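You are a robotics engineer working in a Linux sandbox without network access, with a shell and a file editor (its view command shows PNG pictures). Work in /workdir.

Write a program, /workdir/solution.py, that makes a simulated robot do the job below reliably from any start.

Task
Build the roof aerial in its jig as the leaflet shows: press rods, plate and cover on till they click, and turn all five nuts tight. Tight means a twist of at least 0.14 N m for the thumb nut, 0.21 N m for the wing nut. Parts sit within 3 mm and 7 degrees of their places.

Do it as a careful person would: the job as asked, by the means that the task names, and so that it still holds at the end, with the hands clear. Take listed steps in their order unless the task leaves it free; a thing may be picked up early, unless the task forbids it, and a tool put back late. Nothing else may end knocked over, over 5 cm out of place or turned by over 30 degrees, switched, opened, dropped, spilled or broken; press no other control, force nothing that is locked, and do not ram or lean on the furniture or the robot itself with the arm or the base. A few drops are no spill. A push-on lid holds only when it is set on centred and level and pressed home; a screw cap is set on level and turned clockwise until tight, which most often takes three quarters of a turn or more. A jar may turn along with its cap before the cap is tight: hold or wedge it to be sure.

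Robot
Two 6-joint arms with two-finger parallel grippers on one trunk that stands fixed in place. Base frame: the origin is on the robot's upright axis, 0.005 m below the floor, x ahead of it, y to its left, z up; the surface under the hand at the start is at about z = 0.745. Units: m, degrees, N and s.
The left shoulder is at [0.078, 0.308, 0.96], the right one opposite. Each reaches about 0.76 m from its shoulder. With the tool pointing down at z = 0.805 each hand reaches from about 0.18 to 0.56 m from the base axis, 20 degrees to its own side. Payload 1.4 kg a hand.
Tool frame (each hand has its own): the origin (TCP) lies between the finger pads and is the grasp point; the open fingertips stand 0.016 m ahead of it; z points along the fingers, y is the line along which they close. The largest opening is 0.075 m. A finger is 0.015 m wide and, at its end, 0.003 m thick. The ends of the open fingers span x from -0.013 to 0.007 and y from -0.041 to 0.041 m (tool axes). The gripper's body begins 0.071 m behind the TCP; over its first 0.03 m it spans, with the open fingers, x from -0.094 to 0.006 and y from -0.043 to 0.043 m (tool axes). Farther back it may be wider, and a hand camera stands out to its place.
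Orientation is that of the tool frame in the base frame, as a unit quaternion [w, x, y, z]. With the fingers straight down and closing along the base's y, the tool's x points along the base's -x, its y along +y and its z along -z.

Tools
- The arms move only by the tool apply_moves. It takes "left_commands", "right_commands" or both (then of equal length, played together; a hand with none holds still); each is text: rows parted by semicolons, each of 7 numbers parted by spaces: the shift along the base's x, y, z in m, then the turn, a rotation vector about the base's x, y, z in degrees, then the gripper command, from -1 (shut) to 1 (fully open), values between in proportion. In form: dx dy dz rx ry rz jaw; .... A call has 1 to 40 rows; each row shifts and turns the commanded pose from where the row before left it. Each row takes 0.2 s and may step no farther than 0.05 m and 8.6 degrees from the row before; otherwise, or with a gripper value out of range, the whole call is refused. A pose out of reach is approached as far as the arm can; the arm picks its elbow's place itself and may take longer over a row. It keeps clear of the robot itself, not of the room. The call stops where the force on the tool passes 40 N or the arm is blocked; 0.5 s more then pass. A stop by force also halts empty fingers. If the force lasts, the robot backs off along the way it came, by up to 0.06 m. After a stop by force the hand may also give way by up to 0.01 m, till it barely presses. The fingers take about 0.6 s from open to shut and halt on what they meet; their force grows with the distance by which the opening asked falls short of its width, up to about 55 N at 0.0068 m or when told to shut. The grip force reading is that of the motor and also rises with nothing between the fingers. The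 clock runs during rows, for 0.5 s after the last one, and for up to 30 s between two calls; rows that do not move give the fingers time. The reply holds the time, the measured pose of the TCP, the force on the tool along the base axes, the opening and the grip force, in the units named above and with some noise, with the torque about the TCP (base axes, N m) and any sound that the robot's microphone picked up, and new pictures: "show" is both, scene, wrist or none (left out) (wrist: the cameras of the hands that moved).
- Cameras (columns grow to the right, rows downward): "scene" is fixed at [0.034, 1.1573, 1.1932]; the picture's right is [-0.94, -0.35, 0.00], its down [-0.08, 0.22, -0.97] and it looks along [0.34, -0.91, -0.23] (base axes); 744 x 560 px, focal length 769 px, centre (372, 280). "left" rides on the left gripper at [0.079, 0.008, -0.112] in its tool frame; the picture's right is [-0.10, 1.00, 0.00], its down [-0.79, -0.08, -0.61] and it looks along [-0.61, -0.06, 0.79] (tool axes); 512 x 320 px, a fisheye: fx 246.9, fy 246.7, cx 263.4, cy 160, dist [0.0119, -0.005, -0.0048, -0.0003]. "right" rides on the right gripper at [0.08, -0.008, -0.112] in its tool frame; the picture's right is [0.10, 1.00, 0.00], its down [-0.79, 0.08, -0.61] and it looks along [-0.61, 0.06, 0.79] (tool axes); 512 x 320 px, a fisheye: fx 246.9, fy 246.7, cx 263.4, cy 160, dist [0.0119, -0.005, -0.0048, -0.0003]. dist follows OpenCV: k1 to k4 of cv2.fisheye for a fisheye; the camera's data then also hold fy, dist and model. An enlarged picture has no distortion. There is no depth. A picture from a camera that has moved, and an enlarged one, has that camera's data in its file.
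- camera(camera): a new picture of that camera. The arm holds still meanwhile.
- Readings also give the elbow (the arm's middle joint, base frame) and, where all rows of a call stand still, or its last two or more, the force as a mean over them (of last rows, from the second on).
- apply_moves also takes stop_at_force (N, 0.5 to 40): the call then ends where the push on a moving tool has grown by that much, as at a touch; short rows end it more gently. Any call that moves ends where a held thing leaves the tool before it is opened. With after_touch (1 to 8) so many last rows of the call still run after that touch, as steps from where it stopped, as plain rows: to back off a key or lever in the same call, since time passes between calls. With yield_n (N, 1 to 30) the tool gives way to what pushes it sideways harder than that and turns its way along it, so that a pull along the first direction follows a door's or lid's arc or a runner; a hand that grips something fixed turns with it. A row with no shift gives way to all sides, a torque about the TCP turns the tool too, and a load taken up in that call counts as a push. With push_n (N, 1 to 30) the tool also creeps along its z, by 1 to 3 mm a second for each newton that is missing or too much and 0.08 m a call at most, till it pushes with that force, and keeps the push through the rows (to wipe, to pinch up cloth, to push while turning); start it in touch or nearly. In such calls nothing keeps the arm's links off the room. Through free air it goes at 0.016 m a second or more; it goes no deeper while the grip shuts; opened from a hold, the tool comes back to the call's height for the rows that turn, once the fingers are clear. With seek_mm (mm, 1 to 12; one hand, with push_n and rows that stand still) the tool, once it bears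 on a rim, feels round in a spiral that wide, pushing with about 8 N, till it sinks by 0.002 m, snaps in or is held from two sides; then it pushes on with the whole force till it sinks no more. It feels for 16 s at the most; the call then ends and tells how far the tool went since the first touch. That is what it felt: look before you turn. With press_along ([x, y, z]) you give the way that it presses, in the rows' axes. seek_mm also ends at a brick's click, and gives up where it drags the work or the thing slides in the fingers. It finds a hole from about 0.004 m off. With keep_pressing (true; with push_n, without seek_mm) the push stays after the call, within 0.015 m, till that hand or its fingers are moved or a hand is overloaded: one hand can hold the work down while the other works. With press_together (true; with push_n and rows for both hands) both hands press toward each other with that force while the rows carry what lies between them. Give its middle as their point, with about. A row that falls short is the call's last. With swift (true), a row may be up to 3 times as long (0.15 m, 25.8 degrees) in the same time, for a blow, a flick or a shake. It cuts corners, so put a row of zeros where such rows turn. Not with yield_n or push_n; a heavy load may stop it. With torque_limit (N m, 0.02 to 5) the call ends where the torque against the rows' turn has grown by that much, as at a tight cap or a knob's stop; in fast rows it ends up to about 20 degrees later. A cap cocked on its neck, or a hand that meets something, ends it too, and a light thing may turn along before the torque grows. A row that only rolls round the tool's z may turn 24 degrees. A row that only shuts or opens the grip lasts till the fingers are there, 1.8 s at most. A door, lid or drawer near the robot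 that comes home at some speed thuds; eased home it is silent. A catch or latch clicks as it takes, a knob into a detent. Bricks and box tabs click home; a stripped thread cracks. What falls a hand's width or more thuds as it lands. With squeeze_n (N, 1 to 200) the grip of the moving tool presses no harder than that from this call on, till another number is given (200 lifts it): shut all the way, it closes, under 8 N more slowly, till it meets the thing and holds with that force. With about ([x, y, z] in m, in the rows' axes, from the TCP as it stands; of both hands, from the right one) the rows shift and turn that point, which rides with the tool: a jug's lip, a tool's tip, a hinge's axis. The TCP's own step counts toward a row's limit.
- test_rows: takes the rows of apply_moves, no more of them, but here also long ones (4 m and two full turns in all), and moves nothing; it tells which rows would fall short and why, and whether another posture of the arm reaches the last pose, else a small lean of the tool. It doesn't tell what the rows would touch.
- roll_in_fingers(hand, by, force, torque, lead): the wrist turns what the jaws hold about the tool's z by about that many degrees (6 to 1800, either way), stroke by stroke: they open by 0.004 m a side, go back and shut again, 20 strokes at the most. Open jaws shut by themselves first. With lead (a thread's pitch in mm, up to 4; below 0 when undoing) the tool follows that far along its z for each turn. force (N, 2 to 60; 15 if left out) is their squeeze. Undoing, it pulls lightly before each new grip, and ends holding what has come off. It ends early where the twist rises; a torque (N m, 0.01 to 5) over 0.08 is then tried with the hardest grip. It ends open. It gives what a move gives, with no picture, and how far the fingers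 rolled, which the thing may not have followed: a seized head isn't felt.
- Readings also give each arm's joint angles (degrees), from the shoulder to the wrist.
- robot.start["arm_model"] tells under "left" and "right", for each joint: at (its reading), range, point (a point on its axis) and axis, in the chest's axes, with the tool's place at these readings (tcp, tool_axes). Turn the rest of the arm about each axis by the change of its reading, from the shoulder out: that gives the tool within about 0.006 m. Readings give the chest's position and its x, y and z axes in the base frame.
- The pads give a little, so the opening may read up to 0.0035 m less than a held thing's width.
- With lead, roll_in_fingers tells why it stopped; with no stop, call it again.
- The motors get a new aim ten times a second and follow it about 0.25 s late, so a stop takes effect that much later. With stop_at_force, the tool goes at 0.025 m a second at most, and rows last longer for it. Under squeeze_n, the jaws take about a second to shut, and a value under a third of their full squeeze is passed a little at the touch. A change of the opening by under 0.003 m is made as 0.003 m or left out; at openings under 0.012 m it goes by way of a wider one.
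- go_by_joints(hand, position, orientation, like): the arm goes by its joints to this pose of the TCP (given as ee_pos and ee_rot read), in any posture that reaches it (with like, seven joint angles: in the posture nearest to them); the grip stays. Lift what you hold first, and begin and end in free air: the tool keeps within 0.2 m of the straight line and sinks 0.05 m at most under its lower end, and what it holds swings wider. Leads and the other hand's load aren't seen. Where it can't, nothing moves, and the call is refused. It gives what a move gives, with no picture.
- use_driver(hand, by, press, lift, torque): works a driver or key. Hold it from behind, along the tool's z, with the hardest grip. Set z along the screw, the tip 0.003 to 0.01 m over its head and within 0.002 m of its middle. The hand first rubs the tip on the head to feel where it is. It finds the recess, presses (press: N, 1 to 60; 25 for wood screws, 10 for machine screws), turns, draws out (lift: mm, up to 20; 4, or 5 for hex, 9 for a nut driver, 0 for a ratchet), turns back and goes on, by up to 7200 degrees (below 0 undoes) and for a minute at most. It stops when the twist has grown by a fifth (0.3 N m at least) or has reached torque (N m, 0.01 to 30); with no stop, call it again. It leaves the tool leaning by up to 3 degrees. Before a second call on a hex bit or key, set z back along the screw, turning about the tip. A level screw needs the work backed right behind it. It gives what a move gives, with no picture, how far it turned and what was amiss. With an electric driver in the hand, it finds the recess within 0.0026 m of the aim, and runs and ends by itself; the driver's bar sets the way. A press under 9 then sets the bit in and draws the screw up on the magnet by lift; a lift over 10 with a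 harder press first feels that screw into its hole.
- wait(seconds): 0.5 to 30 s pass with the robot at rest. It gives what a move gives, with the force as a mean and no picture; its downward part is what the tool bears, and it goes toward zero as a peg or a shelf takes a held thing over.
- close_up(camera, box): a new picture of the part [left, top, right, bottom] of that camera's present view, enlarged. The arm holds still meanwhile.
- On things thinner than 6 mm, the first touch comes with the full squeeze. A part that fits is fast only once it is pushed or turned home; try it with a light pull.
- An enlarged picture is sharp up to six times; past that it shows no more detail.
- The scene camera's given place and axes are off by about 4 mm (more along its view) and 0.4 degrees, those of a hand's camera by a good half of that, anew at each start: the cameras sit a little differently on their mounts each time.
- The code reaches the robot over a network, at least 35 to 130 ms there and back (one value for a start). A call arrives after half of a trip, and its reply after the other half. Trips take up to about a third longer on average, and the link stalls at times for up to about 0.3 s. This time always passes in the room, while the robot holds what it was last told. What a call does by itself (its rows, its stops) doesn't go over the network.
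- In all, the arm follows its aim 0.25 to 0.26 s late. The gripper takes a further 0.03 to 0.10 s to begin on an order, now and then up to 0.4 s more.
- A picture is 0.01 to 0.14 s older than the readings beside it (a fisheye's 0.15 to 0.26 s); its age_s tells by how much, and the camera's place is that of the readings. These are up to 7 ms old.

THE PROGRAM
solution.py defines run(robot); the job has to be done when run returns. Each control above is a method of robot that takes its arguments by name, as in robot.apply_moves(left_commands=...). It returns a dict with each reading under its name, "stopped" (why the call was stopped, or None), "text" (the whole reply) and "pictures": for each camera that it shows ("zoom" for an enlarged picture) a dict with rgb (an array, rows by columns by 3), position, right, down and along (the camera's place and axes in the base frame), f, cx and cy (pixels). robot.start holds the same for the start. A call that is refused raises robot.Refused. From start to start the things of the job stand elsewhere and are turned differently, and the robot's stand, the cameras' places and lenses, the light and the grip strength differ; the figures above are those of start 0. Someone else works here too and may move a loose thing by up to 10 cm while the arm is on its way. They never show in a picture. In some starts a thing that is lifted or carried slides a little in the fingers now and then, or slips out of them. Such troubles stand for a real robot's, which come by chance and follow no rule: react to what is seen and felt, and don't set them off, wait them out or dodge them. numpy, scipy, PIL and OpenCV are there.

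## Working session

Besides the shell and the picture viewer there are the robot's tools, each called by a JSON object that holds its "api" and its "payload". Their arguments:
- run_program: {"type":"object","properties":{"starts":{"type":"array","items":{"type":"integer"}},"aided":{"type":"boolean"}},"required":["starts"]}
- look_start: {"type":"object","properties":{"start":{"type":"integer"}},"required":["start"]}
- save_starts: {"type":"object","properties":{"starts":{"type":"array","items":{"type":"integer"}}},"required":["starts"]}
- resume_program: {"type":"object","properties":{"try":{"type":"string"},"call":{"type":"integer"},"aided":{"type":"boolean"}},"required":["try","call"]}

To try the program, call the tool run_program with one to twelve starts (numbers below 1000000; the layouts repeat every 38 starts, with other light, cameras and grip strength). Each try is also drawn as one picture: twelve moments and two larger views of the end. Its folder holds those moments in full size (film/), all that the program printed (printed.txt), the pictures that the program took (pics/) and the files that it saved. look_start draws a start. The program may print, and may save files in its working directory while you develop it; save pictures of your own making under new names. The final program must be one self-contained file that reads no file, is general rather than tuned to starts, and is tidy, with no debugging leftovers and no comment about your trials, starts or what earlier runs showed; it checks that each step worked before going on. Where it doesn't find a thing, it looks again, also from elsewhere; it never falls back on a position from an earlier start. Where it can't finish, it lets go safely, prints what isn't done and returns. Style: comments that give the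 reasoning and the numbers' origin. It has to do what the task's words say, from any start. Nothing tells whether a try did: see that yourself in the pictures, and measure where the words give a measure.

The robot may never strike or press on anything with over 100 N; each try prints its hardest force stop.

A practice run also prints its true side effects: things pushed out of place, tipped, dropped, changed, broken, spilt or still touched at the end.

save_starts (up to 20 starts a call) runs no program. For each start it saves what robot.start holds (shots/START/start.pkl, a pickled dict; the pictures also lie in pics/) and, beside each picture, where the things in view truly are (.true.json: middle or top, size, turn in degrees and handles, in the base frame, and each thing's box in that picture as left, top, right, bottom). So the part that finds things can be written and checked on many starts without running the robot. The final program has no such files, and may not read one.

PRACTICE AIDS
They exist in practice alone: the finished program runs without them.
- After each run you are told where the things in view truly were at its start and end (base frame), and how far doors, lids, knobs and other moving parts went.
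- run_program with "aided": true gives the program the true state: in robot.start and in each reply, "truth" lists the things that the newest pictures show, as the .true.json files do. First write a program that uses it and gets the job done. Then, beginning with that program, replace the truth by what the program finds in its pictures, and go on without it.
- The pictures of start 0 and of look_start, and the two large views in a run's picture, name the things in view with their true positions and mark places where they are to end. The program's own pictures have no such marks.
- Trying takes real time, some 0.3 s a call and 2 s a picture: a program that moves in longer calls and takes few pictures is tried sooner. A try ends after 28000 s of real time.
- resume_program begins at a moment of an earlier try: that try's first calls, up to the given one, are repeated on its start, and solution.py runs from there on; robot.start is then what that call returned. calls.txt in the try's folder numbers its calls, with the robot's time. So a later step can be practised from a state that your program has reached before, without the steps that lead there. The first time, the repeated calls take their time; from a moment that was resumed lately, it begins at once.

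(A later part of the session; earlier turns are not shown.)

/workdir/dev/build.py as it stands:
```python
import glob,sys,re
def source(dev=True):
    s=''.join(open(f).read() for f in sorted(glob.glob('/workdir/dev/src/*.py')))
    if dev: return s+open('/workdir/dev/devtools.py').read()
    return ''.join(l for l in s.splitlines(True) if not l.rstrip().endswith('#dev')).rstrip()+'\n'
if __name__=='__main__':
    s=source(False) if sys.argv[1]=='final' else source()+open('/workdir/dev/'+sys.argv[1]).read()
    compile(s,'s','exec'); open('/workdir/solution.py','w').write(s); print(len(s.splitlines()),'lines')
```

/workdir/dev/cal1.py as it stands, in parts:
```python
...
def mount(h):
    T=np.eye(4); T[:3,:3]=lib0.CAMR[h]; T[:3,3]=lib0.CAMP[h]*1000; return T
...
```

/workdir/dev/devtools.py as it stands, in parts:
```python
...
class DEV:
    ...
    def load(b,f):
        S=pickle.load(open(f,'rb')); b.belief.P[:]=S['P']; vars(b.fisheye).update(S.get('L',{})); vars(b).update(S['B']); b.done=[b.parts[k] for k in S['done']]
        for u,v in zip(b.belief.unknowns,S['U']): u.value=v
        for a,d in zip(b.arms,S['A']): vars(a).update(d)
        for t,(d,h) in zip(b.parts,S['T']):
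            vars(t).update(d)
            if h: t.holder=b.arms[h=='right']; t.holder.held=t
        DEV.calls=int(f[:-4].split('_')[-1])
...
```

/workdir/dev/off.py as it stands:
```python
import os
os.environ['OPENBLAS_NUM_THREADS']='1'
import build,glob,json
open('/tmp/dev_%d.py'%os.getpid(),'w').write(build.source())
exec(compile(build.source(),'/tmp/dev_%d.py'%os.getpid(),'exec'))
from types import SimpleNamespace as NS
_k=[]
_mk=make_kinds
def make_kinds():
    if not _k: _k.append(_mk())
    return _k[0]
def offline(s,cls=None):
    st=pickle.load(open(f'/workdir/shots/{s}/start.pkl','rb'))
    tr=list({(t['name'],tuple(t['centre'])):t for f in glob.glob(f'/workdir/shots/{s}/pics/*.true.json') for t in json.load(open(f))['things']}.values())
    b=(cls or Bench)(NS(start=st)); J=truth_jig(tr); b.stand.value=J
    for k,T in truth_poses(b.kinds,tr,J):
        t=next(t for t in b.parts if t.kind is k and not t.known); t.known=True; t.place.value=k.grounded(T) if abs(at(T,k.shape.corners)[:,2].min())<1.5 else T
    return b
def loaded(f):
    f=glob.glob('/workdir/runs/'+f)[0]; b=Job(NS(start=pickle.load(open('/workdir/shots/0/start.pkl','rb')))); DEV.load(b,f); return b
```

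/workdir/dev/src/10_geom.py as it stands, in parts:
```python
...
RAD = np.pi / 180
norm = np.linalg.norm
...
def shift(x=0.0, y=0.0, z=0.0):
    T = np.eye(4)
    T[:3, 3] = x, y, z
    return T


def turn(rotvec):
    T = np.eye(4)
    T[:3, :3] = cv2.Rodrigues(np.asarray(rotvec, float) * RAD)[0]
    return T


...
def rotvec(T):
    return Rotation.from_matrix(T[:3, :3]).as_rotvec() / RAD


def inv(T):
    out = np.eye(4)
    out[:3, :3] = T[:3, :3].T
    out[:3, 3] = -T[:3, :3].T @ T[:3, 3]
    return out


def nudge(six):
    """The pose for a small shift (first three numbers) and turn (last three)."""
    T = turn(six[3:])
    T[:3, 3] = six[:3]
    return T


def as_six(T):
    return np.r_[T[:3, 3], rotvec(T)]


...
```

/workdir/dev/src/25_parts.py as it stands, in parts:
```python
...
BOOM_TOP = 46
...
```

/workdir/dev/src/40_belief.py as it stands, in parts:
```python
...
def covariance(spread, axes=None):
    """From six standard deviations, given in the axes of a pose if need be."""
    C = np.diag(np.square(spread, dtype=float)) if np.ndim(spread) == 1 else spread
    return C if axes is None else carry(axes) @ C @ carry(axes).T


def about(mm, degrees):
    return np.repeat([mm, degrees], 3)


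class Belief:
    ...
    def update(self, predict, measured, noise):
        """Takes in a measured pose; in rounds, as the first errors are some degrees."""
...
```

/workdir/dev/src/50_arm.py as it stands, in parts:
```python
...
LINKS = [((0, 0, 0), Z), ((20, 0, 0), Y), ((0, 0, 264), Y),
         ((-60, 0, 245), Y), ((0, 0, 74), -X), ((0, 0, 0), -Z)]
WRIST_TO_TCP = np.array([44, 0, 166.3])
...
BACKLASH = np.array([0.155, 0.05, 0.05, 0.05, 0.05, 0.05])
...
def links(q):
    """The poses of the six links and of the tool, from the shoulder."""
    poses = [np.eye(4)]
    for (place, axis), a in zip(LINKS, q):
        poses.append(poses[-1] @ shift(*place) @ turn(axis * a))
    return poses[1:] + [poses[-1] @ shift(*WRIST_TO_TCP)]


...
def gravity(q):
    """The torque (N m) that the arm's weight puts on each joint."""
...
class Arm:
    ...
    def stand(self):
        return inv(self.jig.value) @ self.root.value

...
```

{"api": "run_program", "payload": {"starts": [1,5], "aided": true}}

```text
start 1: the program ran to its end; ended at 375 s after 395 calls; force stops 0; side effects: none; picture: runs/032_start1/film.png
truly, at the start (base frame, m): dipole loop middle [0.501, -0.403, 0.765], turned -85.0 degrees; balun board middle [0.581, 0.189, 0.766], turned 5.0 degrees; reflector grid middle [0.509, -0.481, 0.807], turned 95.0 degrees; nylon washer middle [0.404, -0.224, 0.761], turned -85.0 degrees; mast saddle middle [0.569, -0.269, 0.756], turned -85.0 degrees; mast strap middle [0.631, -0.263, 0.767], turned -85.0 degrees; short director rod middle [0.345, 0.344, 0.762], turned -85.0 degrees; short director rod middle [0.573, 0.428, 0.757], turned -76.0 degrees; medium director rod middle [0.352, 0.268, 0.762], turned -85.0 degrees; medium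 director rod middle [0.518, 0.322, 0.762], turned -85.0 degrees; medium director rod middle [0.341, 0.382, 0.762], turned -85.0 degrees; long director rod middle [0.348, 0.306, 0.762], turned -85.0 degrees; long director rod middle [0.514, 0.36, 0.762], turned -85.0 degrees; terminal plate middle [0.316, 0.176, 0.766], turned -17.0 degrees; thumb nut middle [0.604, 0.046, 0.757], turned -145.0 degrees; thumb nut middle [0.406, -0.088, 0.757], turned 161.0 degrees
truly, at the end (base frame, m): dipole loop middle [0.501, -0.403, 0.765], turned -85.0 degrees; balun board middle [0.581, 0.189, 0.766], turned 5.0 degrees; reflector grid middle [0.509, -0.481, 0.807], turned 95.0 degrees; nylon washer middle [0.404, -0.224, 0.761], turned -85.0 degrees; mast saddle middle [0.569, -0.269, 0.756], turned -85.0 degrees; mast strap middle [0.631, -0.263, 0.767], turned -85.0 degrees; short director rod middle [0.345, 0.344, 0.762], turned -85.0 degrees; short director rod middle [0.573, 0.428, 0.757], turned -76.0 degrees; medium director rod middle [0.352, 0.268, 0.762], turned -85.0 degrees; medium director rod middle [0.518, 0.322, 0.762], turned -85.0 degrees; medium director rod middle [0.341, 0.382, 0.762], turned -85.0 degrees; long director rod middle [0.348, 0.306, 0.762], turned -85.0 degrees; long director rod middle [0.514, 0.36, 0.762], turned -85.0 degrees; terminal plate middle [0.316, 0.176, 0.766], turned -17.0 degrees; thumb nut middle [0.604, 0.046, 0.757], turned -145.0 degrees; thumb nut middle [0.406, -0.088, 0.757], turned 161.0 degrees

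start 5: the program ran to its end; ended at 398 s after 396 calls; force stops 0; side effects: none; picture: runs/032_start5/film.png
truly, at the start (base frame, m): dipole loop middle [0.355, -0.446, 0.762], turned -95.0 degrees; balun board middle [0.542, 0.122, 0.763], turned -5.0 degrees; reflector grid middle [0.348, -0.525, 0.804], turned 85.0 degrees; nylon washer middle [0.292, -0.252, 0.758], turned -95.0 degrees; mast saddle middle [0.446, -0.327, 0.753], turned -95.0 degrees; mast strap middle [0.508, -0.332, 0.765], turned -95.0 degrees; short director rod middle [0.338, 0.317, 0.759], turned -95.0 degrees; short director rod middle [0.501, 0.226, 0.759], turned -95.0 degrees; medium director rod middle [0.332, 0.241, 0.759], turned -95.0 degrees; medium director rod middle [0.504, 0.263, 0.759], turned -95.0 degrees; medium director rod middle [0.342, 0.355, 0.759], turned -95.0 degrees; long director rod middle [0.335, 0.279, 0.759], turned -95.0 degrees; long director rod middle [0.62, 0.191, 0.754], turned -29.0 degrees; terminal plate middle [0.297, 0.17, 0.763], turned -145.0 degrees; thumb nut middle [0.447, -0.121, 0.754], turned -59.0 degrees; thumb nut middle [0.533, 0.029, 0.754], turned -148.0 degrees
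truly, at the end (base frame, m): dipole loop middle [0.355, -0.446, 0.762], turned -95.0 degrees; balun board middle [0.542, 0.122, 0.763], turned -5.0 degrees; reflector grid middle [0.348, -0.525, 0.804], turned 85.0 degrees; nylon washer middle [0.292, -0.252, 0.758], turned -95.0 degrees; mast saddle middle [0.446, -0.327, 0.753], turned -95.0 degrees; mast strap middle [0.508, -0.332, 0.765], turned -95.0 degrees; short director rod middle [0.338, 0.317, 0.759], turned -95.0 degrees; short director rod middle [0.501, 0.226, 0.759], turned -95.0 degrees; medium director rod middle [0.332, 0.241, 0.759], turned -95.0 degrees; medium director rod middle [0.504, 0.263, 0.759], turned -95.0 degrees; medium director rod middle [0.342, 0.355, 0.759], turned -95.0 degrees; long director rod middle [0.335, 0.279, 0.759], turned -95.0 degrees; long director rod middle [0.62, 0.191, 0.754], turned -29.0 degrees; terminal plate middle [0.297, 0.17, 0.763], turned -145.0 degrees; thumb nut middle [0.447, -0.121, 0.754], turned -59.0 degrees; thumb nut middle [0.533, 0.029, 0.754], turned -148.0 degrees
```

```bash
cd /workdir/dev; cat > t12.py <<'E'
from off import *
np.set_printoptions(precision=2)
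# Cartesian offset between my tracked aim and the true command
for r in ('032_start1','032_start5'):
    log,meas=pickle.load(open(f'../runs/{r}/log.pkl','rb'))
    for side in('left','right'):
        L=[l for l in log if l[0]==side]
        print(r,side,len(L))
        off=[]
        for s,n,first,aim,mot,goal,way,band,trim,touch in L:
            b0=band-trim[1]
            pred=aim-b0*way   # where the motors should be
            d=links(mot)[-1]@inv(links(pred)[-1])
            off.append(np.r_[links(mot)[-1][:3,3]-links(pred)[-1][:3,3],rotvec(d)])
        off=np.array(off)
        for k in range(0,len(off),10): print('  ',k,np.median(off[k:k+10],0),off[k:k+10].std(0),L[k][8][0])
E
python t12.py; grep -n "REGAIN\|!!" ../runs/032_start*/out.txt | head
```

```text
032_start1 left 89
   0 [ 0.04 -1.42 -0.79  0.01  0.33 -0.13] [0.97 1.2  1.41 0.14 0.2  0.2 ] [0. 0. 0. 0. 0. 0.]
   10 [-2.1  -0.17 -1.42  0.06  0.37  0.03] [0.85 2.02 2.98 0.11 0.27 0.13] [ 0.24 -0.22  0.07 -0.15 -0.1  -0.18]
   20 [-0.76  0.46 -1.7   0.15  0.27  0.09] [0.76 0.73 2.4  0.13 0.21 0.11] [ 0.15 -0.15 -0.02 -0.13 -0.01 -0.18]
   30 [-0.32  0.97 -0.83  0.18  0.26 -0.  ] [1.24 1.05 2.8  0.11 0.31 0.09] [ 0.04 -0.22  0.08 -0.24 -0.02 -0.07]
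   40 [-1.25  0.2  -0.25  0.23  0.29  0.17] [1.26 0.81 1.95 0.12 0.33 0.11] [-0.07 -0.06 -0.09 -0.2  -0.01 -0.  ]
   50 [-0.72  0.52 -2.46  0.08  0.26  0.09] [1.12 0.87 2.67 0.14 0.31 0.13] [ 0.07 -0.08  0.09 -0.33 -0.18 -0.16]
   60 [-0.41 -0.09 -2.03  0.17  0.3   0.07] [1.26 1.57 2.08 0.15 0.24 0.2 ] [ 0.01 -0.06 -0.16 -0.07 -0.09 -0.08]
   70 [-0.31 -0.37 -1.53  0.02  0.09  0.02] [1.64 0.94 2.67 0.22 0.21 0.14] [ 0.04 -0.24 -0.04 -0.03  0.01 -0.12]
   80 [-0.65 -0.29 -1.12  0.02  0.33 -0.13] [1.25 1.24 2.94 0.19 0.42 0.1 ] [ 0.02 -0.17 -0.03  0.06  0.03  0.03]
032_start1 right 86
   0 [-1.21  1.39 -0.76  0.07  0.21 -0.04] [1.49 1.15 0.92 0.15 0.18 0.22] [0. 0. 0. 0. 0. 0.]
   10 [-1.53 -0.51 -1.91 -0.05  0.27 -0.02] [1.41 1.54 2.16 0.18 0.29 0.16] [-0.15 -0.08 -0.07  0.07 -0.01  0.21]
   20 [-0.29 -0.75 -0.92  0.11  0.05 -0.18] [1.05 1.36 2.22 0.18 0.18 0.17] [-0.08 -0.08 -0.14  0.23 -0.09  0.09]
   30 [-0.32 -0.62 -0.57 -0.11  0.2   0.01] [1.34 1.39 2.18 0.13 0.34 0.15] [-0.    0.03 -0.36  0.15 -0.05  0.08]
   40 [-0.45  0.02 -1.54 -0.    0.3  -0.02] [1.32 0.94 1.47 0.06 0.2  0.18] [-0.01 -0.04 -0.28  0.08 -0.   -0.  ]
   50 [-1.33  0.16 -1.41 -0.03  0.24 -0.03] [1.22 0.69 1.82 0.18 0.25 0.18] [-0.03 -0.16 -0.06  0.04  0.01  0.  ]
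   60 [-1.16  1.22 -1.21 -0.16  0.21  0.02] [1.25 0.84 2.37 0.2  0.25 0.08] [ 0.01 -0.12 -0.12  0.08 -0.08 -0.  ]
   70 [-1.32  0.36 -2.22 -0.1   0.4   0.03] [0.97 1.31 2.14 0.08 0.22 0.17] [-0.14 -0.15  0.08 -0.11  0.01  0.15]
   80 [ 0.1  -1.29 -2.46 -0.07  0.24 -0.13] [1.1  0.92 2.   0.13 0.16 0.17] [-0.1  -0.2   0.03 -0.21  0.06  0.06]
032_start5 left 89
   0 [-0.54 -0.59 -0.24  0.26  0.17  0.05] [0.93 0.86 1.44 0.18 0.14 0.13] [0. 0. 0. 0. 0. 0.]
   10 [-1.05 -0.15 -0.32  0.13  0.12  0.08] [1.13 1.46 2.01 0.33 0.23 0.16] [ 0.08 -0.12  0.22 -0.15 -0.12 -0.13]
   20 [-0.83  0.95 -0.29  0.19  0.43  0.07] [1.   0.79 3.   0.19 0.17 0.14] [-0.   -0.13 -0.   -0.09 -0.03 -0.13]
   30 [-0.47  0.36 -1.86  0.41  0.35  0.05] [1.11 1.2  2.48 0.21 0.35 0.13] [-0.04 -0.25  0.26 -0.35 -0.   -0.04]
   40 [-0.07  0.31 -0.48  0.21  0.13  0.14] [1.19 1.21 3.05 0.24 0.26 0.14] [ 0.01 -0.35  0.34 -0.34 -0.12 -0.09]
   50 [-0.67  0.71 -1.15  0.24  0.14  0.04] [1.26 0.55 2.53 0.15 0.22 0.14] [-0.02 -0.24  0.25 -0.3  -0.09 -0.08]
   60 [-0.72  1.05 -1.22  0.1   0.15  0.09] [0.9  0.66 2.67 0.21 0.23 0.06] [ 0.03 -0.2   0.11 -0.23 -0.13 -0.04]
   70 [-0.77  0.43 -0.61  0.16  0.21  0.03] [1.02 0.69 1.86 0.19 0.2  0.11] [ 0.02  0.06 -0.28  0.1  -0.02 -0.07]
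   80 [-0.9  -0.15 -1.12  0.14  0.24  0.02] [0.78 0.57 2.59 0.22 0.22 0.17] [ 0.01 -0.03 -0.16  0.02  0.02 -0.05]
032_start5 right 87
   0 [-0.68  0.2  -0.51  0.01  0.14 -0.07] [0.97 0.8  1.16 0.16 0.27 0.12] [0. 0. 0. 0. 0. 0.]
   10 [-0.68  0.24 -1.69 -0.07  0.2  -0.04] [0.32 0.98 1.79 0.16 0.13 0.09] [ 0.02 -0.01 -0.09  0.14 -0.    0.02]
   20 [-0.24  0.15 -1.63 -0.15  0.4   0.07] [1.23 0.45 2.07 0.15 0.24 0.12] [-0.07 -0.14 -0.12  0.17  0.02  0.09]
   30 [-0.77  0.15 -2.13  0.03  0.24 -0.07] [0.91 1.   2.08 0.23 0.16 0.11] [-0.06 -0.15 -0.08  0.17  0.04 -0.02]
   40 [-1.3  -0.59 -2.25 -0.02  0.23 -0.13] [0.78 0.75 1.92 0.2  0.24 0.14] [-0.05 -0.22 -0.1   0.1   0.01  0.1 ]
   50 [-0.63 -0.28 -1.87 -0.05  0.23 -0.03] [0.98 0.78 2.61 0.21 0.27 0.08] [ 0.02 -0.1  -0.34  0.28 -0.1   0.1 ]
   60 [-0.23 -0.56 -0.58 -0.24  0.19 -0.01] [0.66 0.81 2.27 0.22 0.28 0.13] [ 0.06 -0.1  -0.22  0.21 -0.12 -0.01]
   70 [-0.85  0.26 -1.05 -0.03  0.21 -0.01] [0.73 0.92 1.58 0.16 0.22 0.15] [ 0.02 -0.04 -0.24  0.07 -0.02 -0.  ]
   80 [-0.94  0.04 -2.1  -0.03  0.18 -0.02] [1.33 0.42 1.77 0.17 0.17 0.09] [-0.   -0.09 -0.23  0.06  0.01  0.06]
../runs/032_start1/out.txt:143:[159 167s w203] REGAIN
../runs/032_start1/out.txt:301:[317 309s w339] REGAIN
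../runs/032_start5/out.txt:143:[160 176s w213] REGAIN
../runs/032_start5/out.txt:301:[318 326s w360] REGAIN
```

```bash
cd /workdir/dev; cat > t13.py <<'E'
from off import *
np.set_printoptions(precision=2)
for r in ('031_start1','031_start5'):
    for f in sorted(glob.glob(f'../runs/{r}/state_*'),key=lambda f:int(f[:-4].split('_')[-1]))[:15]:
        S=pickle.load(open(f,'rb'))
        print(f[8:],*[x for a in S['A'] for x in (a['trim'][0],a['trim'][1][:4],a['adrift'])])
E
python t13.py; for r in 1 5; do grep "jig  sc" ../runs/032_start$r/out.txt | awk '{print $NF}' | tr '\n' ' '; echo; done
```

```text
031_start1/state_s_72.pkl [ 0.22 -0.14  0.01 -0.07 -0.08 -0.12] [ 0.02 -0.01 -0.05 -0.02] False [-0.23 -0.14  0.06 -0.1  -0.05  0.18] [ 0.03 -0.06 -0.01  0.02] False
031_start1/state_k0_122.pkl [ 0.02 -0.09 -0.11 -0.01 -0.08 -0.09] [ 0.05  0.02 -0.02  0.03] False [-0.31 -0.12  0.09 -0.12 -0.01  0.26] [ 0.04 -0.07 -0.01  0.01] False
031_start1/state_k1_180.pkl [-0.07 -0.3   0.06 -0.11  0.1   0.1 ] [ 0.05 -0.01  0.    0.09] False [-0.31 -0.12  0.09 -0.12 -0.01  0.26] [ 0.04 -0.07 -0.01  0.01] False
031_start1/state_k2_215.pkl [-0.01 -0.44  0.35 -0.33  0.1   0.11] [ 0.05 -0.    0.05  0.13] False [-0.31 -0.12  0.09 -0.12 -0.01  0.26] [ 0.04 -0.07 -0.01  0.01] False
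031_start1/state_k3_254.pkl [-0.04 -0.41  0.26 -0.25  0.1   0.08] [ 0.06 -0.01  0.03  0.12] False [-0.31 -0.12  0.09 -0.12 -0.01  0.26] [ 0.04 -0.07 -0.01  0.01] False
031_start1/state_k4_306.pkl [ 0.01 -0.65  0.71 -0.61  0.08  0.07] [ 0.06 -0.01  0.11  0.17] False [-0.31 -0.12  0.09 -0.12 -0.01  0.26] [ 0.04 -0.07 -0.01  0.01] False
031_start1/state_k5_333.pkl [ 0.08 -0.59  0.65 -0.66  0.05  0.03] [ 0.07 -0.02  0.09  0.17] False [-0.17 -0.03  0.01  0.06  0.02  0.08] [ 0.04 -0.05 -0.02 -0.01] False
031_start1/state_k6_1891.pkl [-0.25 -1.9   2.7  -0.95 -0.01  0.03] [ 0.14 -0.22 -0.33 -0.2 ] False [ 0.01 -0.11 -0.41  0.46 -0.07 -0.  ] [ 0.02  0.02  0.02 -0.07] False
031_start1/state_k7_2002.pkl [-0.   -1.77  2.45 -0.7  -0.18 -0.22] [ 0.18 -0.24 -0.37 -0.16] False [-0.04 -0.11 -0.18  0.06 -0.06  0.01] [0.03 0.02 0.05 0.01] False
031_start1/state_k8_2035.pkl [-0.   -1.77  2.45 -0.7  -0.18 -0.22] [ 0.18 -0.24 -0.37 -0.16] False [-0.06 -0.13 -0.2  -0.1  -0.06  0.01] [0.02 0.02 0.05 0.04] False
031_start1/state_k9_2187.pkl [ 0.04 -1.54  2.2  -0.55 -0.15 -0.3 ] [ 0.17 -0.29 -0.49 -0.18] False [-0.09  0.09 -0.45  0.01 -0.06 -0.  ] [ 0.03 -0.02  0.01  0.05] False
031_start5/state_s_76.pkl [ 0.04 -0.02 -0.05  0.   -0.   -0.13] [-0.01  0.   -0.   -0.  ] False [ 0.08 -0.07 -0.01 -0.07 -0.02  0.04] [-0.03 -0.02  0.    0.06] False
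031_start5/state_k0_111.pkl [ 0.07 -0.2   0.13 -0.14 -0.   -0.11] [-0.01  0.01 -0.01  0.02] False [ 0.11 -0.   -0.09 -0.02 -0.02 -0.  ] [-0.03 -0.03  0.02  0.07] False
031_start5/state_k1_143.pkl [ 0.09 -0.26  0.25 -0.2  -0.08 -0.08] [-0.01  0.   -0.02  0.03] False [ 0.11 -0.   -0.09 -0.02 -0.02 -0.  ] [-0.03 -0.03  0.02  0.07] False
031_start5/state_k2_177.pkl [ 0.11 -0.21  0.19 -0.19 -0.08 -0.08] [-0.02  0.01 -0.03  0.03] False [ 0.11 -0.   -0.09 -0.02 -0.02 -0.  ] [-0.03 -0.03  0.02  0.07] False
031_start5/state_k3_215.pkl [ 0.12 -0.28  0.25 -0.29 -0.07 -0.11] [-0.02  0.03 -0.02  0.04] False [ 0.11 -0.   -0.09 -0.02 -0.02 -0.  ] [-0.03 -0.03  0.02  0.07] False
031_start5/state_k4_253.pkl [ 0.11 -0.36  0.42 -0.45 -0.12 -0.11] [-0.02  0.04  0.    0.07] False [ 0.11 -0.   -0.09 -0.02 -0.02 -0.  ] [-0.03 -0.03  0.02  0.07] False
031_start5/state_k5_302.pkl [ 0.19 -0.16  0.04 -0.21 -0.12 -0.11] [ 0.01 -0.02 -0.06  0.07] False [-0.    0.06 -0.07  0.13 -0.02  0.11] [-0.02  0.01  0.06  0.03] False
031_start5/state_k6_730.pkl [ 0.35 -0.13  0.07 -0.13 -0.09 -0.38] [ 0.01 -0.19 -0.18  0.09] False [ 0.02  0.06 -0.15  0.11 -0.06 -0.03] [-0.02 -0.08 -0.09  0.01] False
031_start5/state_k7_780.pkl [ 0.35 -0.13  0.07 -0.13 -0.09 -0.38] [ 0.01 -0.19 -0.18  0.09] False [-0.01  0.04 -0.38  0.2   0.   -0.01] [-0.01 -0.1  -0.07 -0.  ] False
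031_start5/state_k8_802.pkl [ 0.35 -0.13  0.07 -0.13 -0.09 -0.38] [ 0.01 -0.19 -0.18  0.09] False [-0.03 -0.09 -0.18  0.13  0.    0.08] [-0.01 -0.12 -0.04  0.01] False
031_start5/state_k9_836.pkl [ 0.43 -0.17  0.21 -0.16 -0.13 -0.46] [-0.   -0.2  -0.21  0.09] False [-0.08 -0.11 -0.18  0.08  0.    0.09] [ 0.   -0.12 -0.04  0.  ] False
031_start5/state_k10_927.pkl [ 0.37 -0.17  0.2  -0.2  -0.15 -0.4 ] [-0.01 -0.19 -0.21  0.09] False [-0.09 -0.11 -0.09 -0.02 -0.04  0.11] [-0.   -0.13 -0.05  0.02] True
031_start5/state_k11_1092.pkl [ 0.23 -0.31  0.28 -0.21  0.04 -0.15] [-0.01 -0.19 -0.2   0.08] False [-0.04 -0.09 -0.23  0.08 -0.02  0.03] [-0.03 -0.12 -0.07  0.03] True
031_start5/state_k12_1469.pkl [ 0.34 -1.2   1.47 -0.59 -0.09  0.04] [ 0.05 -0.24 -0.21  0.19] False [-0.03 -0.12 -0.03 -0.09 -0.    0.1 ] [-0.01 -0.12 -0.1   0.04] False
031_start5/state_k14_1499.pkl [ 0.34 -1.2   1.47 -0.59 -0.09  0.04] [ 0.05 -0.24 -0.21  0.19] False [-0.07 -0.18  0.08 -0.12  0.02  0.06] [-0.01 -0.12 -0.08  0.04] False
0.61 0.65 2.33 2.42 2.01 1.77 1.2 1.05 2.16 1.39 1.02 0.63 None 7.91 7.69 0.97 2.77 3.46 4.28 4.28 5.09 3.33 3.99 1.82 2.29 4.58 1.52 None None None 3.3 3.11 0.64 2.17 2.11 1.71 0.87 0.7 1.28 4.74 2.95 6.74 2.58 4.94 1.05 5.41 4.98 2.48 11.1 3.97 4.47 2.89 1.55 1.63 2.25 1.86 2.51 None None None None None None 0.77 3.11 2.7 5.06 2.12 2.23 2.59 1.68 0.53 2.2 2.46 1.05 8.22 2.62 2.26 4.2 4.91 4.1 None None None 4.33 1.05 1.16 2.32 1.64 1.01 3.88 2.69 1.59 3.19 1.64 1.36 2.87 3.13 3.41 0.95 2.06 3.51 0.77 3.75 1.88 3.29 0.75 1.01 3.85 2.7 3.8 4.99 0.92 3.82 2.12 3.78 1.75 2.19 1.45 2.29 1.65 1.11 1.11 2.45 1.79 0.94 3.08 3.37 1.29 1.02 1.19 0.77 1.62 2.35 2.91 2.05 1.53 1.39 1.17 1.17 2.75 4.38 1.71 2.02 3.0 3.24 5.67 4.68 1.77 1.09 5.59 4.35 2.08 3.49 4.18 2.95 3.9 3.35 2.44 4.88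 5.47 1.92 3.35 2.21 2.59 2.95 2.33 2.16 
0.5 0.37 1.38 0.45 1.78 1.3 0.84 2.42 1.21 1.26 0.56 1.48 2.32 1.67 3.02 0.43 2.01 2.11 1.33 2.22 1.21 3.31 1.13 1.35 1.01 2.2 2.51 5.92 1.26 0.41 1.67 1.0 0.76 2.34 1.41 1.75 1.55 0.63 2.32 1.84 2.74 0.5 2.17 1.31 0.95 1.44 1.62 1.51 1.88 3.04 2.8 4.54 0.75 1.32 2.3 1.81 2.56 1.1 3.54 2.49 4.3 1.23 1.46 1.53 0.68 1.04 1.16 1.64 1.71 1.37 1.97 2.69 5.13 2.75 0.98 0.58 0.99 1.71 2.34 0.52 1.06 2.46 1.35 0.54 1.82 1.93 1.76 1.16 3.99 2.24 3.11 1.77 2.11 1.66 1.58 1.24 1.04 0.91 4.14 3.59 1.62 1.86 2.5 1.61 1.71 2.35 1.58 1.48 0.54 1.45 0.68 2.25 2.14 1.5 1.78 0.78 0.94 0.59 1.94 1.28 1.28 1.85 2.44 1.25 2.52 1.14 1.33 1.65 1.6 2.56 2.07 1.64 3.73 3.26 1.3 1.88 2.15 3.5 3.6 0.9 2.17 1.83 1.57 1.53 1.19 1.74 1.06 1.47 1.27 1.36 2.25 0.91 1.22 1.91 1.41 0.75 2.2 0.71 0.85 0.73 1.89 4.28 1.69 0.85 0.64 0.55 0.71 0.91 2.11 
```

```bash
cd /workdir/dev; cat > t14.py <<'E'
from off import *
from scipy.optimize import least_squares
np.set_printoptions(precision=2)
def fk(q,dl,dax):
    T=np.eye(4)
    for (place,axis),a,d,e in zip(LINKS,q,dl,dax): T=T@shift(*(np.array(place)+d))@turn(e)@turn(axis*a)
    return T@shift(*WRIST_TO_TCP)
def fitit(M,arm,J,opts):
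    q=np.array([m['motors'] for m in M]); g=np.array([gravity(x) for x in q]); pl=np.array([m['play'] for m in M])/BACKLASH
    W=[np.linalg.cholesky(np.linalg.inv(m['read'][1]+covariance([0,0,0,0,5,0],shift(0,0,BOOM_TOP)))).T for m in M]
    pri=dict(root=about(20,2),zero=np.array([.8,.8,.8,2.5,2.5,2.5]),give=np.array([1e-4,.05,.05,.5,.5,1e-4]),mount=about(2.5,.3))
    pri.update({k:v for k,v in dict(back=np.ones(6)*.3,dl=np.ones(18)*1.5,dax=np.ones(18)*.3,scale=np.ones(6)*.02,sin=np.ones(12)*.7,sin2=np.ones(12)*.3).items() if k in opts})
    ks=list(pri); ix=np.cumsum([0]+[len(pri[k]) for k in ks])
    def un(x):
        d=dict(back=np.zeros(6),dl=np.zeros(18),dax=np.zeros(18),scale=np.zeros(6),sin=np.zeros(12),sin2=np.zeros(12))
        d.update({k:x[a:b]*pri[k] for k,a,b in zip(ks,ix,ix[1:])}); return NS(**d)
    def res(x,raw=False):
        p=un(x); out=[]
        t=q-pl*(BACKLASH+p.back)+p.zero+(np.array([0,.06,.06,.65,.65,0])+p.give)*g+p.scale*(q-q.mean(0))+p.sin[:6]*np.sin(q*RAD)+p.sin[6:]*np.cos(q*RAD)+p.sin2[:6]*np.sin(2*q*RAD)+p.sin2[6:]*np.cos(2*q*RAD)
        for m,w,a in zip(M,W,t):
            C=inv(J)@arm.shoulder@nudge(p.root)@fk(a,p.dl.reshape(6,3),p.dax.reshape(6,3))@arm.given_mount@nudge(p.mount)
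            E=C@m['read'][0]
            c=shift(0,np.clip(C[1,3],-280,280),46)
            out.append(as_six(inv(c)@E@c) if raw else w@as_six(E))
        return np.array(out) if raw else np.r_[np.ravel(out),x]
    r=least_squares(res,np.zeros(ix[-1]),loss='soft_l1',f_scale=2,max_nfev=12)
    p=un(r.x); R=res(r.x,True)
    print('   ',opts,'cost %.0f'%r.cost,'rms',R.std(0),'max',abs(R).max(0)[:3]); 
    if opts: print('        give',p.give+[0,.06,.06,.65,.65,0],*[(k,getattr(p,k)+(BACKLASH if k=='back' else 0)) for k in opts])
    return R
if __name__=='__main__':
  for r in sys.argv[1:]:
    log,meas=pickle.load(open(f'../runs/{r}/log.pkl','rb')); b=loaded(r+'/state_right*')
    for arm in b.arms:
        M=[m for m in meas if m['side']==arm.side and m['thing']==-1 and m['score']>.7]
        print(r,arm.side,len(M))
        for o in([],['back'],['back','scale'],['back','sin'],['back','dl'],['back','dax']): fitit(M,arm,b.stand.value,o)
E
(python t14.py 032_start1 > /tmp/a.txt &  python t14.py 032_start5 > /tmp/b.txt; wait); cat /tmp/a.txt /tmp/b.txt
```

```text
032_start1 left 72
    [] cost 784 rms [1.86 1.22 0.82 0.27 0.51 0.19] max [5.83 3.51 2.26]
    ['back'] cost 747 rms [1.88 1.29 0.58 0.18 0.51 0.17] max [6.16 3.61 1.48]
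        give [ 0.    0.11  0.02  0.51  1.09 -0.  ] ('back', array([ 0.21,  0.02, -0.02,  0.08,  0.05,  0.1 ]))
    ['back', 'scale'] cost 703 rms [1.85 1.16 0.58 0.22 0.48 0.18] max [5.96 3.35 1.35]
        give [-0.    0.01  0.03  0.45  0.73 -0.  ] ('back', array([ 0.2 ,  0.03, -0.03,  0.07,  0.05,  0.1 ])) ('scale', array([ 0.  ,  0.01, -0.01, -0.01, -0.01, -0.  ]))
    ['back', 'sin'] cost 571 rms [1.56 1.02 0.54 0.2  0.47 0.17] max [4.1  2.48 1.28]
        give [ 0.    0.05  0.05  0.43  0.8  -0.  ] ('back', array([ 0.19,  0.03, -0.05,  0.04,  0.05,  0.1 ])) ('sin', array([ 0.09,  0.06, -2.2 ,  0.3 , -0.62, -0.05, -0.51, -0.15,  0.18,  0.39, -0.28,  0.01]))
    ['back', 'dl'] cost 627 rms [1.49 0.97 0.72 0.27 0.51 0.17] max [4.26 2.4  2.  ]
        give [-0.   -0.17 -0.37  1.42  2.19 -0.  ] ('back', array([ 0.19,  0.03, -0.01,  0.1 ,  0.05,  0.1 ])) ('dl', array([ 0.03, -0.02,  0.09, -5.43, -0.32,  0.09,  3.03, -0.32, -3.6 , -0.88, -0.32, -2.66,  2.57, -0.32,  2.08,  2.57,  0.2 ,  0.18]))
    ['back', 'dax'] cost 660 rms [1.68 1.02 0.97 0.23 0.59 0.17] max [4.64 2.39 3.24]
        give [-0.    0.03 -0.29  0.87  2.28 -0.  ] ('back', array([ 0.19,  0.03, -0.01,  0.09,  0.06,  0.11])) ('dax', array([-0.03, -0.01,  0.01,  1.06,  0.21,  0.14, -0.35, -0.17,  0.14, -0.24,  0.06,  0.19, -0.  , -3.04,  0.  , -0.  , -0.5 ,  0.04]))
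032_start1 right 83
    [] cost 471 rms [0.63 0.92 0.78 0.25 0.78 0.25] max [2.43 2.6  2.32]
    ['back'] cost 416 rms [0.6  0.92 0.78 0.27 0.76 0.23] max [2.06 2.27 2.14]
        give [0.   0.08 0.05 0.4  1.31 0.  ] ('back', array([ 0.17, -0.  ,  0.01,  0.02,  0.12,  0.14]))
    ['back', 'scale'] cost 391 rms [0.64 0.9  0.87 0.27 0.75 0.23] max [1.86 2.35 2.82]
        give [-0.    0.04  0.02 -0.04  0.63  0.  ] ('back', array([ 0.17, -0.  ,  0.  ,  0.02,  0.11,  0.13])) ('scale', array([-0.  , -0.01, -0.01, -0.02, -0.01, -0.  ]))
    ['back', 'sin'] cost 351 rms [0.59 0.8  0.8  0.27 0.76 0.24] max [1.67 1.79 2.28]
        give [0.   0.   0.02 0.2  0.64 0.  ] ('back', array([0.16, 0.  , 0.  , 0.01, 0.09, 0.14])) ('sin', array([ 0.2 ,  0.27,  0.16,  0.1 , -0.43, -0.1 ,  1.35,  0.09,  0.45,  0.91, -1.64,  0.1 ]))
    ['back', 'dl'] cost 388 rms [0.64 0.89 0.76 0.26 0.74 0.23] max [2.   2.27 2.68]
        give [0.   0.09 0.07 0.62 1.04 0.  ] ('back', array([ 0.17, -0.  ,  0.01,  0.03,  0.11,  0.14])) ('dl', array([-0.01,  0.02,  0.05, -0.37,  0.19,  0.05, -0.98,  0.19, -3.1 ,  0.57,  0.19,  0.27, -0.57,  0.19,  2.43, -0.57,  0.18, -0.52]))
    ['back', 'dax'] cost 377 rms [0.59 0.85 0.81 0.25 0.78 0.22] max [1.68 2.32 2.53]
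        give [ 0.    0.07  0.06  0.36  1.24 -0.  ] ('back', array([0.17, 0.  , 0.01, 0.02, 0.12, 0.14])) ('dax', array([ 0.  , -0.01,  0.03, -0.3 , -0.02,  0.02,  0.14,  0.07, -0.  ,  0.11, -0.01,  0.35,  0.02, -0.16, -0.41,  0.02, -0.2 ,  0.02]))
032_start5 left 85
    [] cost 269 rms [0.49 0.46 0.66 0.22 0.25 0.13] max [1.2  1.2  1.71]
    ['back'] cost 219 rms [0.48 0.45 0.54 0.22 0.24 0.14] max [1.15 1.28 1.77]
        give [-0.    0.04 -0.04  0.63  1.6  -0.  ] ('back', array([ 0.16,  0.01, -0.  ,  0.03,  0.07,  0.03]))
    ['back', 'scale'] cost 226 rms [0.49 0.44 0.53 0.23 0.26 0.14] max [1.25 1.17 1.91]
        give [-0.    0.06  0.06  0.64  0.69  0.  ] ('back', array([ 0.16,  0.01, -0.  ,  0.03,  0.06,  0.04])) ('scale', array([-0.  , -0.  ,  0.  ,  0.  , -0.01,  0.  ]))
    ['back', 'sin'] cost 217 rms [0.49 0.44 0.51 0.22 0.25 0.14] max [1.22 1.17 1.85]
        give [-0.    0.05  0.06  0.58  0.73 -0.  ] ('back', array([ 0.15,  0.01, -0.  ,  0.02,  0.06,  0.04])) ('sin', array([ 0.03, -0.13, -0.1 ,  0.3 , -0.33,  0.01, -0.06,  0.06, -0.08, -0.04, -0.04, -0.03]))
    ['back', 'dl'] cost 215 rms [0.5  0.44 0.52 0.21 0.24 0.14] max [1.23 1.41 1.69]
        give [-0.    0.03  0.03  0.47  1.03 -0.  ] ('back', array([ 0.15,  0.01, -0.  ,  0.03,  0.06,  0.04])) ('dl', array([ 0.01, -0.  ,  0.  , -0.35, -0.08,  0.  , -0.01, -0.08, -0.78, -0.21, -0.08,  0.2 ,  0.27, -0.08,  0.67,  0.27,  0.21, -0.46]))
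    ['back', 'dax'] cost 210 rms [0.49 0.43 0.52 0.21 0.25 0.15] max [1.15 1.34 1.78]
        give [-0.    0.03 -0.01  0.51  1.42 -0.  ] ('back', array([ 0.16,  0.01, -0.  ,  0.03,  0.07,  0.03])) ('dax', array([ 0.  , -0.01, -0.  ,  0.22,  0.03,  0.1 , -0.02,  0.  , -0.04, -0.03,  0.04,  0.16,  0.01, -0.35, -0.04,  0.01, -0.15,  0.  ]))
032_start5 right 84
    [] cost 263 rms [0.55 0.63 0.65 0.17 0.43 0.11] max [1.98 1.74 1.92]
    ['back'] cost 246 rms [0.5  0.63 0.63 0.17 0.43 0.11] max [1.83 1.76 1.87]
        give [0.   0.09 0.06 0.66 1.43 0.  ] ('back', array([0.15, 0.02, 0.02, 0.02, 0.04, 0.07]))
    ['back', 'scale'] cost 244 rms [0.52 0.63 0.66 0.17 0.46 0.11] max [1.73 1.67 1.89]
        give [-0.    0.04  0.06  1.    0.82  0.  ] ('back', array([0.15, 0.02, 0.02, 0.01, 0.04, 0.04])) ('scale', array([ 0.  , -0.  , -0.  ,  0.01, -0.01, -0.  ]))
    ['back', 'sin'] cost 199 rms [0.45 0.6  0.6  0.17 0.46 0.12] max [1.65 1.73 1.97]
        give [-0.    0.03  0.03  0.83  0.77 -0.  ] ('back', array([ 0.14,  0.01,  0.  , -0.  ,  0.04,  0.04])) ('sin', array([-0.06,  0.03,  0.02,  0.97, -0.35, -0.09, -0.11, -0.26,  0.04,  0.58, -0.66,  0.18]))
    ['back', 'dl'] cost 231 rms [0.51 0.61 0.67 0.2  0.45 0.11] max [2.12 1.65 2.08]
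        give [-0.    0.13  0.09  0.79  1.47  0.  ] ('back', array([0.15, 0.02, 0.02, 0.01, 0.04, 0.05])) ('dl', array([-0.01, -0.  , -0.01,  2.07, -0.1 , -0.01, -1.12, -0.1 , -0.72,  0.21, -0.1 , -0.04, -1.06, -0.1 ,  1.47, -1.06,  0.03,  0.2 ]))
    ['back', 'dax'] cost 230 rms [0.49 0.63 0.62 0.17 0.44 0.11] max [1.74 1.81 1.84]
        give [-0.    0.1   0.08  0.52  1.3  -0.  ] ('back', array([0.15, 0.02, 0.02, 0.01, 0.04, 0.05])) ('dax', array([ 0.01, -0.02, -0.  , -0.1 , -0.06,  0.01, -0.11,  0.02,  0.11, -0.03,  0.02,  0.08,  0.  ,  0.59, -0.05,  0.  , -0.23,  0.02]))
```

```bash
cd /workdir/dev; cat > t15.py <<'E'
from t14 import *
r='032_start1'
log,meas=pickle.load(open(f'../runs/{r}/log.pkl','rb')); b=loaded(r+'/state_right*')
np.set_printoptions(precision=1)
arm=b.arms[0]
M=[m for m in meas if m['side']==arm.side and m['thing']==-1 and m['score']>.7]
R=fitit(M,arm,b.stand.value,['back'])
for m,x in zip(M,R): print(m['call'],m['motors'].round(),(m['play']/BACKLASH).round().astype(int),x,round(m['score'],2),round(norm(m['read'][0][:3,3])))
for a in b.arms: print(a.zero.value,as_six(inv(a.shoulder)@a.root.value),as_six(inv(a.given_mount)@a.mount.value))
E
python t15.py
```

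```text
    ['back'] cost 747 rms [1.9 1.3 0.6 0.2 0.5 0.2] max [6.2 3.6 1.5]
        give [ 0.   0.1  0.   0.5  1.1 -0. ] ('back', array([ 0.2,  0. , -0. ,  0.1,  0. ,  0.1]))
5 [-30.  14.  78.  84.  -0.  31.] [-1  1 -1  1 -1  1] [-2.5  3.   1.5  0.1 -0.1  0.1] 0.82 498
16 [-39.  27.  78.  71.  -2.  48.] [-1  1 -1 -1 -1  1] [-0.5  0.6 -0.   0.2  0.1  0.2] 0.81 394
24 [-34.  32.  71.  64.   5.  43.] [ 1  1 -1 -1  1 -1] [ 1.   1.1  0.3  0.1  0.1 -0.1] 0.82 348
32 [-30.  41.  61.  57.  10.  37.] [ 1  1 -1 -1  1 -1] [ 1.2 -0.2 -0.4  0.3  0.3  0.1] 0.83 299
37 [ 4. 36. 66. 64. -1.  5.] [ 1 -1  1  1 -1 -1] [-2.2  1.7 -0.1 -0.3  1.  -0. ] 0.81 481
43 [ 3. 26. 81. 69. -0.  5.] [-1 -1  1  1 -1  1] [-2.5  2.4  1.2 -0.1  1.  -0.1] 0.81 501
53 [  3.   8. 104.  68.  -1.   6.] [ 0 -1  1 -1  1 -1] [-2.4  0.2  0.7 -0.3  0.6 -0.1] 0.82 532
83 [-33.  53.  54.  62.  15.  40.] [ 0  1  1 -1 -1  1] [ 4.9 -1.8  0.5  0.3  0.3 -0. ] 0.81 241
85 [-33.  54.  47.  67.  15.  40.] [ 1 -1  1 -1 -1 -1] [ 6.2 -3.6  0.5  0.2  0.4 -0.1] 0.82 255
87 [-8. 39. 71. 67.  4. 61.] [ 1 -1  1 -1 -1  1] [-1.5  0.7 -0.   0.5  1.1  0.1] 0.77 332
89 [-9. 40. 77. 61.  4. 62.] [ 0  1 -1  1 -1  1] [-0.5  0.  -0.7  0.2  1.3 -0.1] 0.78 307
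91 [-9. 39. 76. 63.  4. 62.] [ 0  1  1 -1 -1  1] [-3.4  0.6  0.1  0.3  1.7 -0.2] 0.79 314
93 [-45.  44.  64.  51.  17.  51.] [-1  1 -1 -1  1 -1] [-0.2 -0.1 -0.3 -0.3 -0.2 -0. ] 0.82 255
95 [-44.  44.  70.  45.  17.  51.] [ 1 -1 -1  1  0  1] [ 0.5  0.2 -0.6 -0.2 -0.3 -0.1] 0.82 234
97 [-44.  44.  68.  47.  17.  50.] [ 1  1  1 -1  0 -1] [-0.9 -0.3  0.2 -0.2 -0.2 -0.1] 0.81 239
99 [ -8.  20. 105.  42. -11. 108.] [ 1 -1  1 -1 -1  1] [-0.9 -0.5  1.2 -0.2  1.5  0.6] 0.8 317
101 [ -9.  23. 108.  37. -11. 108.] [ 1 -1 -1  1 -1 -1] [ 0.3 -1.9 -0.7  0.2  1.2 -0.2] 0.81 297
103 [ -9.  22. 106.  40. -11. 108.] [ 0  1  1 -1  1  1] [-0.6 -1.2 -0.1  0.3  1.5 -0.2] 0.81 305
105 [-16.  40.  73.  61. -12.  69.] [-1  1 -1  1  1 -1] [-0.7  0.  -0.9  0.2  1.2 -0.2] 0.8 305
107 [-16.  42.  77.  55. -12.  69.] [-1  1 -1  1  1  1] [ 1.3  0.3 -0.7  0.1  1.   0.1] 0.78 279
109 [-16.  41.  75.  57. -12.  69.] [-1  1  1 -1  1  1] [-0.2  1.2 -0.8  0.3  1.2  0.1] 0.8 288
117 [-16.  37.  75.  55.  -5.  25.] [ 1 -1  1 -1  1  1] [-0.6  1.1 -0.3 -0.   1.2  0.4] 0.81 343
119 [-16.  38.  80.  48.  -5.  25.] [ 0 -1  1 -1  0 -1] [-0.7 -0.2 -1.3  0.1  1.2  0.1] 0.82 323
121 [-16.  38.  78.  51.  -5.  25.] [ 1  1  1 -1 -1 -1] [-1.1  0.3 -0.5  0.2  1.3  0.1] 0.82 330
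123 [-23.  41.  71.  74.  -2. -59.] [-1  1 -1  1  1 -1] [-0.3  0.2 -0.3  0.1  1.3 -0.3] 0.78 410
125 [-23.  42.  76.  68.  -2. -59.] [ 0 -1 -1  1  1 -1] [-1.6  0.6 -0.8  0.   1.5  0.1] 0.78 392
127 [-23.  41.  74.  70.  -2. -59.] [ 0  1  1 -1  1 -1] [-2.1  0.3  0.3  0.2  1.6 -0. ] 0.8 399
129 [-24.  29.  89.  52.   5. -58.] [-1 -1  1 -1  1  0] [ 0.   0.5  0.4 -0.   1.   0.2] 0.8 417
131 [-24.  31.  93.  46.   5. -58.] [ 0 -1  1 -1  0 -1] [ 0.   0.3 -0.2  0.   1.   0.1] 0.8 400
133 [-23.  31.  91.  48.   5. -58.] [ 1  1  1 -1 -1 -1] [ 0.2  0.1  0.2 -0.   1.   0.1] 0.81 406
135 [-42.  44.  65.  38.   6.   2.] [-1  1 -1 -1 -1  1] [-1.1 -0.  -0.   0.1  0.9  0.4] 0.82 244
137 [-42.  45.  70.  33.   6.   3.] [-1 -1 -1  1  0 -1] [-0.7 -0.3  0.1  0.1  0.8  0.3] 0.81 220
139 [-42.  44.  68.  35.   6.   3.] [ 0  1 -1  1 -1 -1] [-2.2  0.2 -0.2  0.4  0.9  0.2] 0.8 229
141 [-21.  21.  99.  42.   3.  30.] [ 1 -1  1  1  1  1] [-1.3  0.9  0.4 -0.   0.5  0.2] 0.81 349
143 [-21.  23. 103.  35.   3.  30.] [-1 -1  1  1  1  1] [ 2.1  2.  -0.3  0.1  0.1  0.5] 0.8 332
145 [-21.  22. 101.  38.   3.  30.] [0 1 1 0 0 1] [0.7 1.  0.4 0.2 0.3 0.2] 0.81 339
147 [-25.  36.  77.  62. -21. -55.] [-1  1 -1  1 -1 -1] [-1.  -0.7 -0.4 -0.2  1.  -0.3] 0.8 362
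149 [-25.  36.  83.  56. -21. -55.] [-1 -1  1 -1  1  1] [-0.8 -0.1 -0.8 -0.1  1.1  0. ] 0.8 346
151 [-25.  36.  81.  58. -21. -55.] [ 0 -1  1 -1  1  1] [-0.6 -0.3 -0.3 -0.1  1.1  0. ] 0.8 352
153 [-23.  51.  52.  77.   5.  33.] [ 1  1 -1  1  1  1] [ 4.5 -2.6 -0.2  0.3  0.8  0. ] 0.81 322
155 [-24.  53.  55.  72.   5.  33.] [ 0  1 -1  1 -1  0] [ 4.9 -3.1  0.1  0.2  0.8 -0.2] 0.82 296
157 [-24.  53.  52.  75.   5.  33.] [ 0 -1  1 -1 -1 -1] [ 4.5 -2.6  0.5  0.3  0.9 -0.1] 0.82 307
160 [-10.  15. 108.  34.  -4.  21.] [ 1 -1  1 -1 -1 -1] [-0.5  0.6  1.3 -0.3  0.7  0. ] 0.82 388
162 [-10.  16. 113.  26.  -4.  20.] [ 1  1 -1 -1 -1 -1] [ 0.4  0.1  0.8 -0.1  0.6  0.1] 0.82 375
164 [-10.  15. 112.  29.  -4.  20.] [ 0  1  1 -1 -1 -1] [ 0.  -0.   1.1 -0.2  0.6  0. ] 0.82 381
166 [-19.  30.  87.  45.  -3.  29.] [-1  1 -1  1 -1  1] [ 0.   0.7 -0.4  0.2  0.8  0.1] 0.82 331
168 [-19.  31.  91.  39.  -3.  29.] [ 0 -1  1  1 -1  0] [ 0.2 -0.7 -0.8  0.2  0.6  0.2] 0.82 313
170 [-19.  31.  89.  42.  -3.  29.] [ 0  1  1 -1 -1 -1] [-0.5  0.1  0.7  0.2  0.8  0.2] 0.82 319
184 [-19.  26.  92.  49. -10. -16.] [ 1 -1  1 -1 -1 -1] [-0.4 -0.1 -0.5 -0.1  1.  -0.1] 0.81 396
186 [-19.  28.  97.  43. -10. -16.] [-1 -1  1  1  1 -1] [ 0.7  0.8 -0.9 -0.2  0.9  0.3] 0.81 382
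188 [-19.  27.  95.  46. -10. -16.] [-1  1  1 -1  1  0] [ 0.3  0.6  0.  -0.1  1.   0.2] 0.82 389
190 [-29.  43.  64.  65. -12. -52.] [-1  1 -1  1  1 -1] [ 1.6 -2.5 -0.4 -0.2  2.3 -0. ] 0.79 350
192 [-29.  44.  68.  60. -12. -52.] [ 1  1 -1  1  1 -1] [ 0.8 -3.2 -0.4 -0.1  1.  -0.2] 0.8 331
194 [-29.  44.  66.  62. -12. -52.] [ 0  1 -1  1  1 -1] [ 0.1 -2.5  0.2 -0.1  1.1 -0.1] 0.8 336
196 [-28.  24.  98.  50.  11. -53.] [ 0 -1  1 -1  1  1] [ 0.9  0.8  0.1 -0.1  0.9 -0.1] 0.77 416
198 [-28.  26. 103.  43.  11. -54.] [ 0  1 -1  1 -1 -1] [ 1.9 -0.3 -0.  -0.2  0.8  0.1] 0.78 400
200 [-27.  25. 101.  46.  11. -54.] [ 1  0  1 -1 -1 -1] [ 0.6  0.1 -0.5 -0.1  1.   0. ] 0.79 409
202 [-31.  36.  78.  64.  29.  83.] [-1  1 -1  1  1  1] [-0.6 -0.  -0.2 -0.1  0.9  0.1] 0.8 241
204 [-31.  37.  83.  58.  29.  83.] [ 0 -1  1 -1 -1 -1] [-0.9 -0.8 -0.  -0.1  0.7 -0.1] 0.79 220
206 [-31.  37.  81.  61.  29.  83.] [ 0  1  1 -1 -1  0] [-1.7 -0.   0.3  0.   0.9 -0.1] 0.8 226
208 [-20.  46.  63.  67.  -9.  73.] [ 1  1 -1  1 -1 -1] [ 2.8 -2.7  0.  -0.1  0.9 -0.2] 0.81 287
210 [-20.  47.  66.  61.  -9.  73.] [-1  1 -1  1  1  1] [ 3.2 -1.5 -0.3  0.1  0.8  0. ] 0.81 260
212 [-20.  47.  65.  64.  -9.  73.] [-1  1  1 -1  1  0] [ 2.2 -0.9 -0.4  0.4  1.2  0.2] 0.8 270
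214 [-34.  45.  61.  65.   2. -48.] [-1 -1 -1  1  1 -1] [ 2.4 -1.5  0.5 -0.1  1.3 -0. ] 0.81 344
216 [-34.  46.  67.  59.   2. -48.] [-1 -1  1 -1  0  1] [ 2.   0.9 -0.6  0.   1.9  0.2] 0.79 320
218 [-34.  46.  63.  62.   2. -48.] [-1 -1  1  1 -1  1] [ 3.4  0.6 -0.6 -0.   1.9  0.2] 0.8 331
226 [-19.  18. 104.  46.  21.  72.] [ 1 -1  1 -1  1 -1] [0.8 1.7 1.2 0.1 0.5 0.2] 0.79 301
228 [-20.  19. 108.  39.  21.  72.] [ 0 -1  1  1  0  0] [ 1.3  0.7 -0.   0.1  0.6  0.2] 0.79 283
230 [-19.  19. 106.  42.  21.  72.] [ 1  1  1 -1 -1  0] [0.3 0.4 0.6 0.2 0.6 0.1] 0.8 290
232 [ -0.  31.  90.  59. -18. 100.] [ 1  1 -1  1 -1  1] [-1.2  0.8 -0.3 -0.   2.  -0.1] 0.76 350
234 [ -0.  33.  93.  54. -18.  99.] [ 0 -1 -1  1  0 -1] [ 0.6  0.8 -0.1 -0.2  1.4 -0.1] 0.77 328
236 [ -0.  33.  92.  56. -18.  99.] [ 0  1 -1  1 -1 -1] [-0.6  0.9  0.1 -0.   1.6  0. ] 0.77 335
[ 0.7  0.4 -0.9  5.6  1.  -3.3] [ 3.5 -1.8 -3.9 -0.4 -1.1  0.5] [-2.5 -0.3 -2.1 -0.2 -0.  -0.1]
[ 0.8 -0.2  0.8 -1.2 -1.6 -1. ] [-3.9  4.3  5.3  0.1 -0.7  0.6] [ 1.  -2.4 -3.9 -0.1 -0.  -0. ]
```

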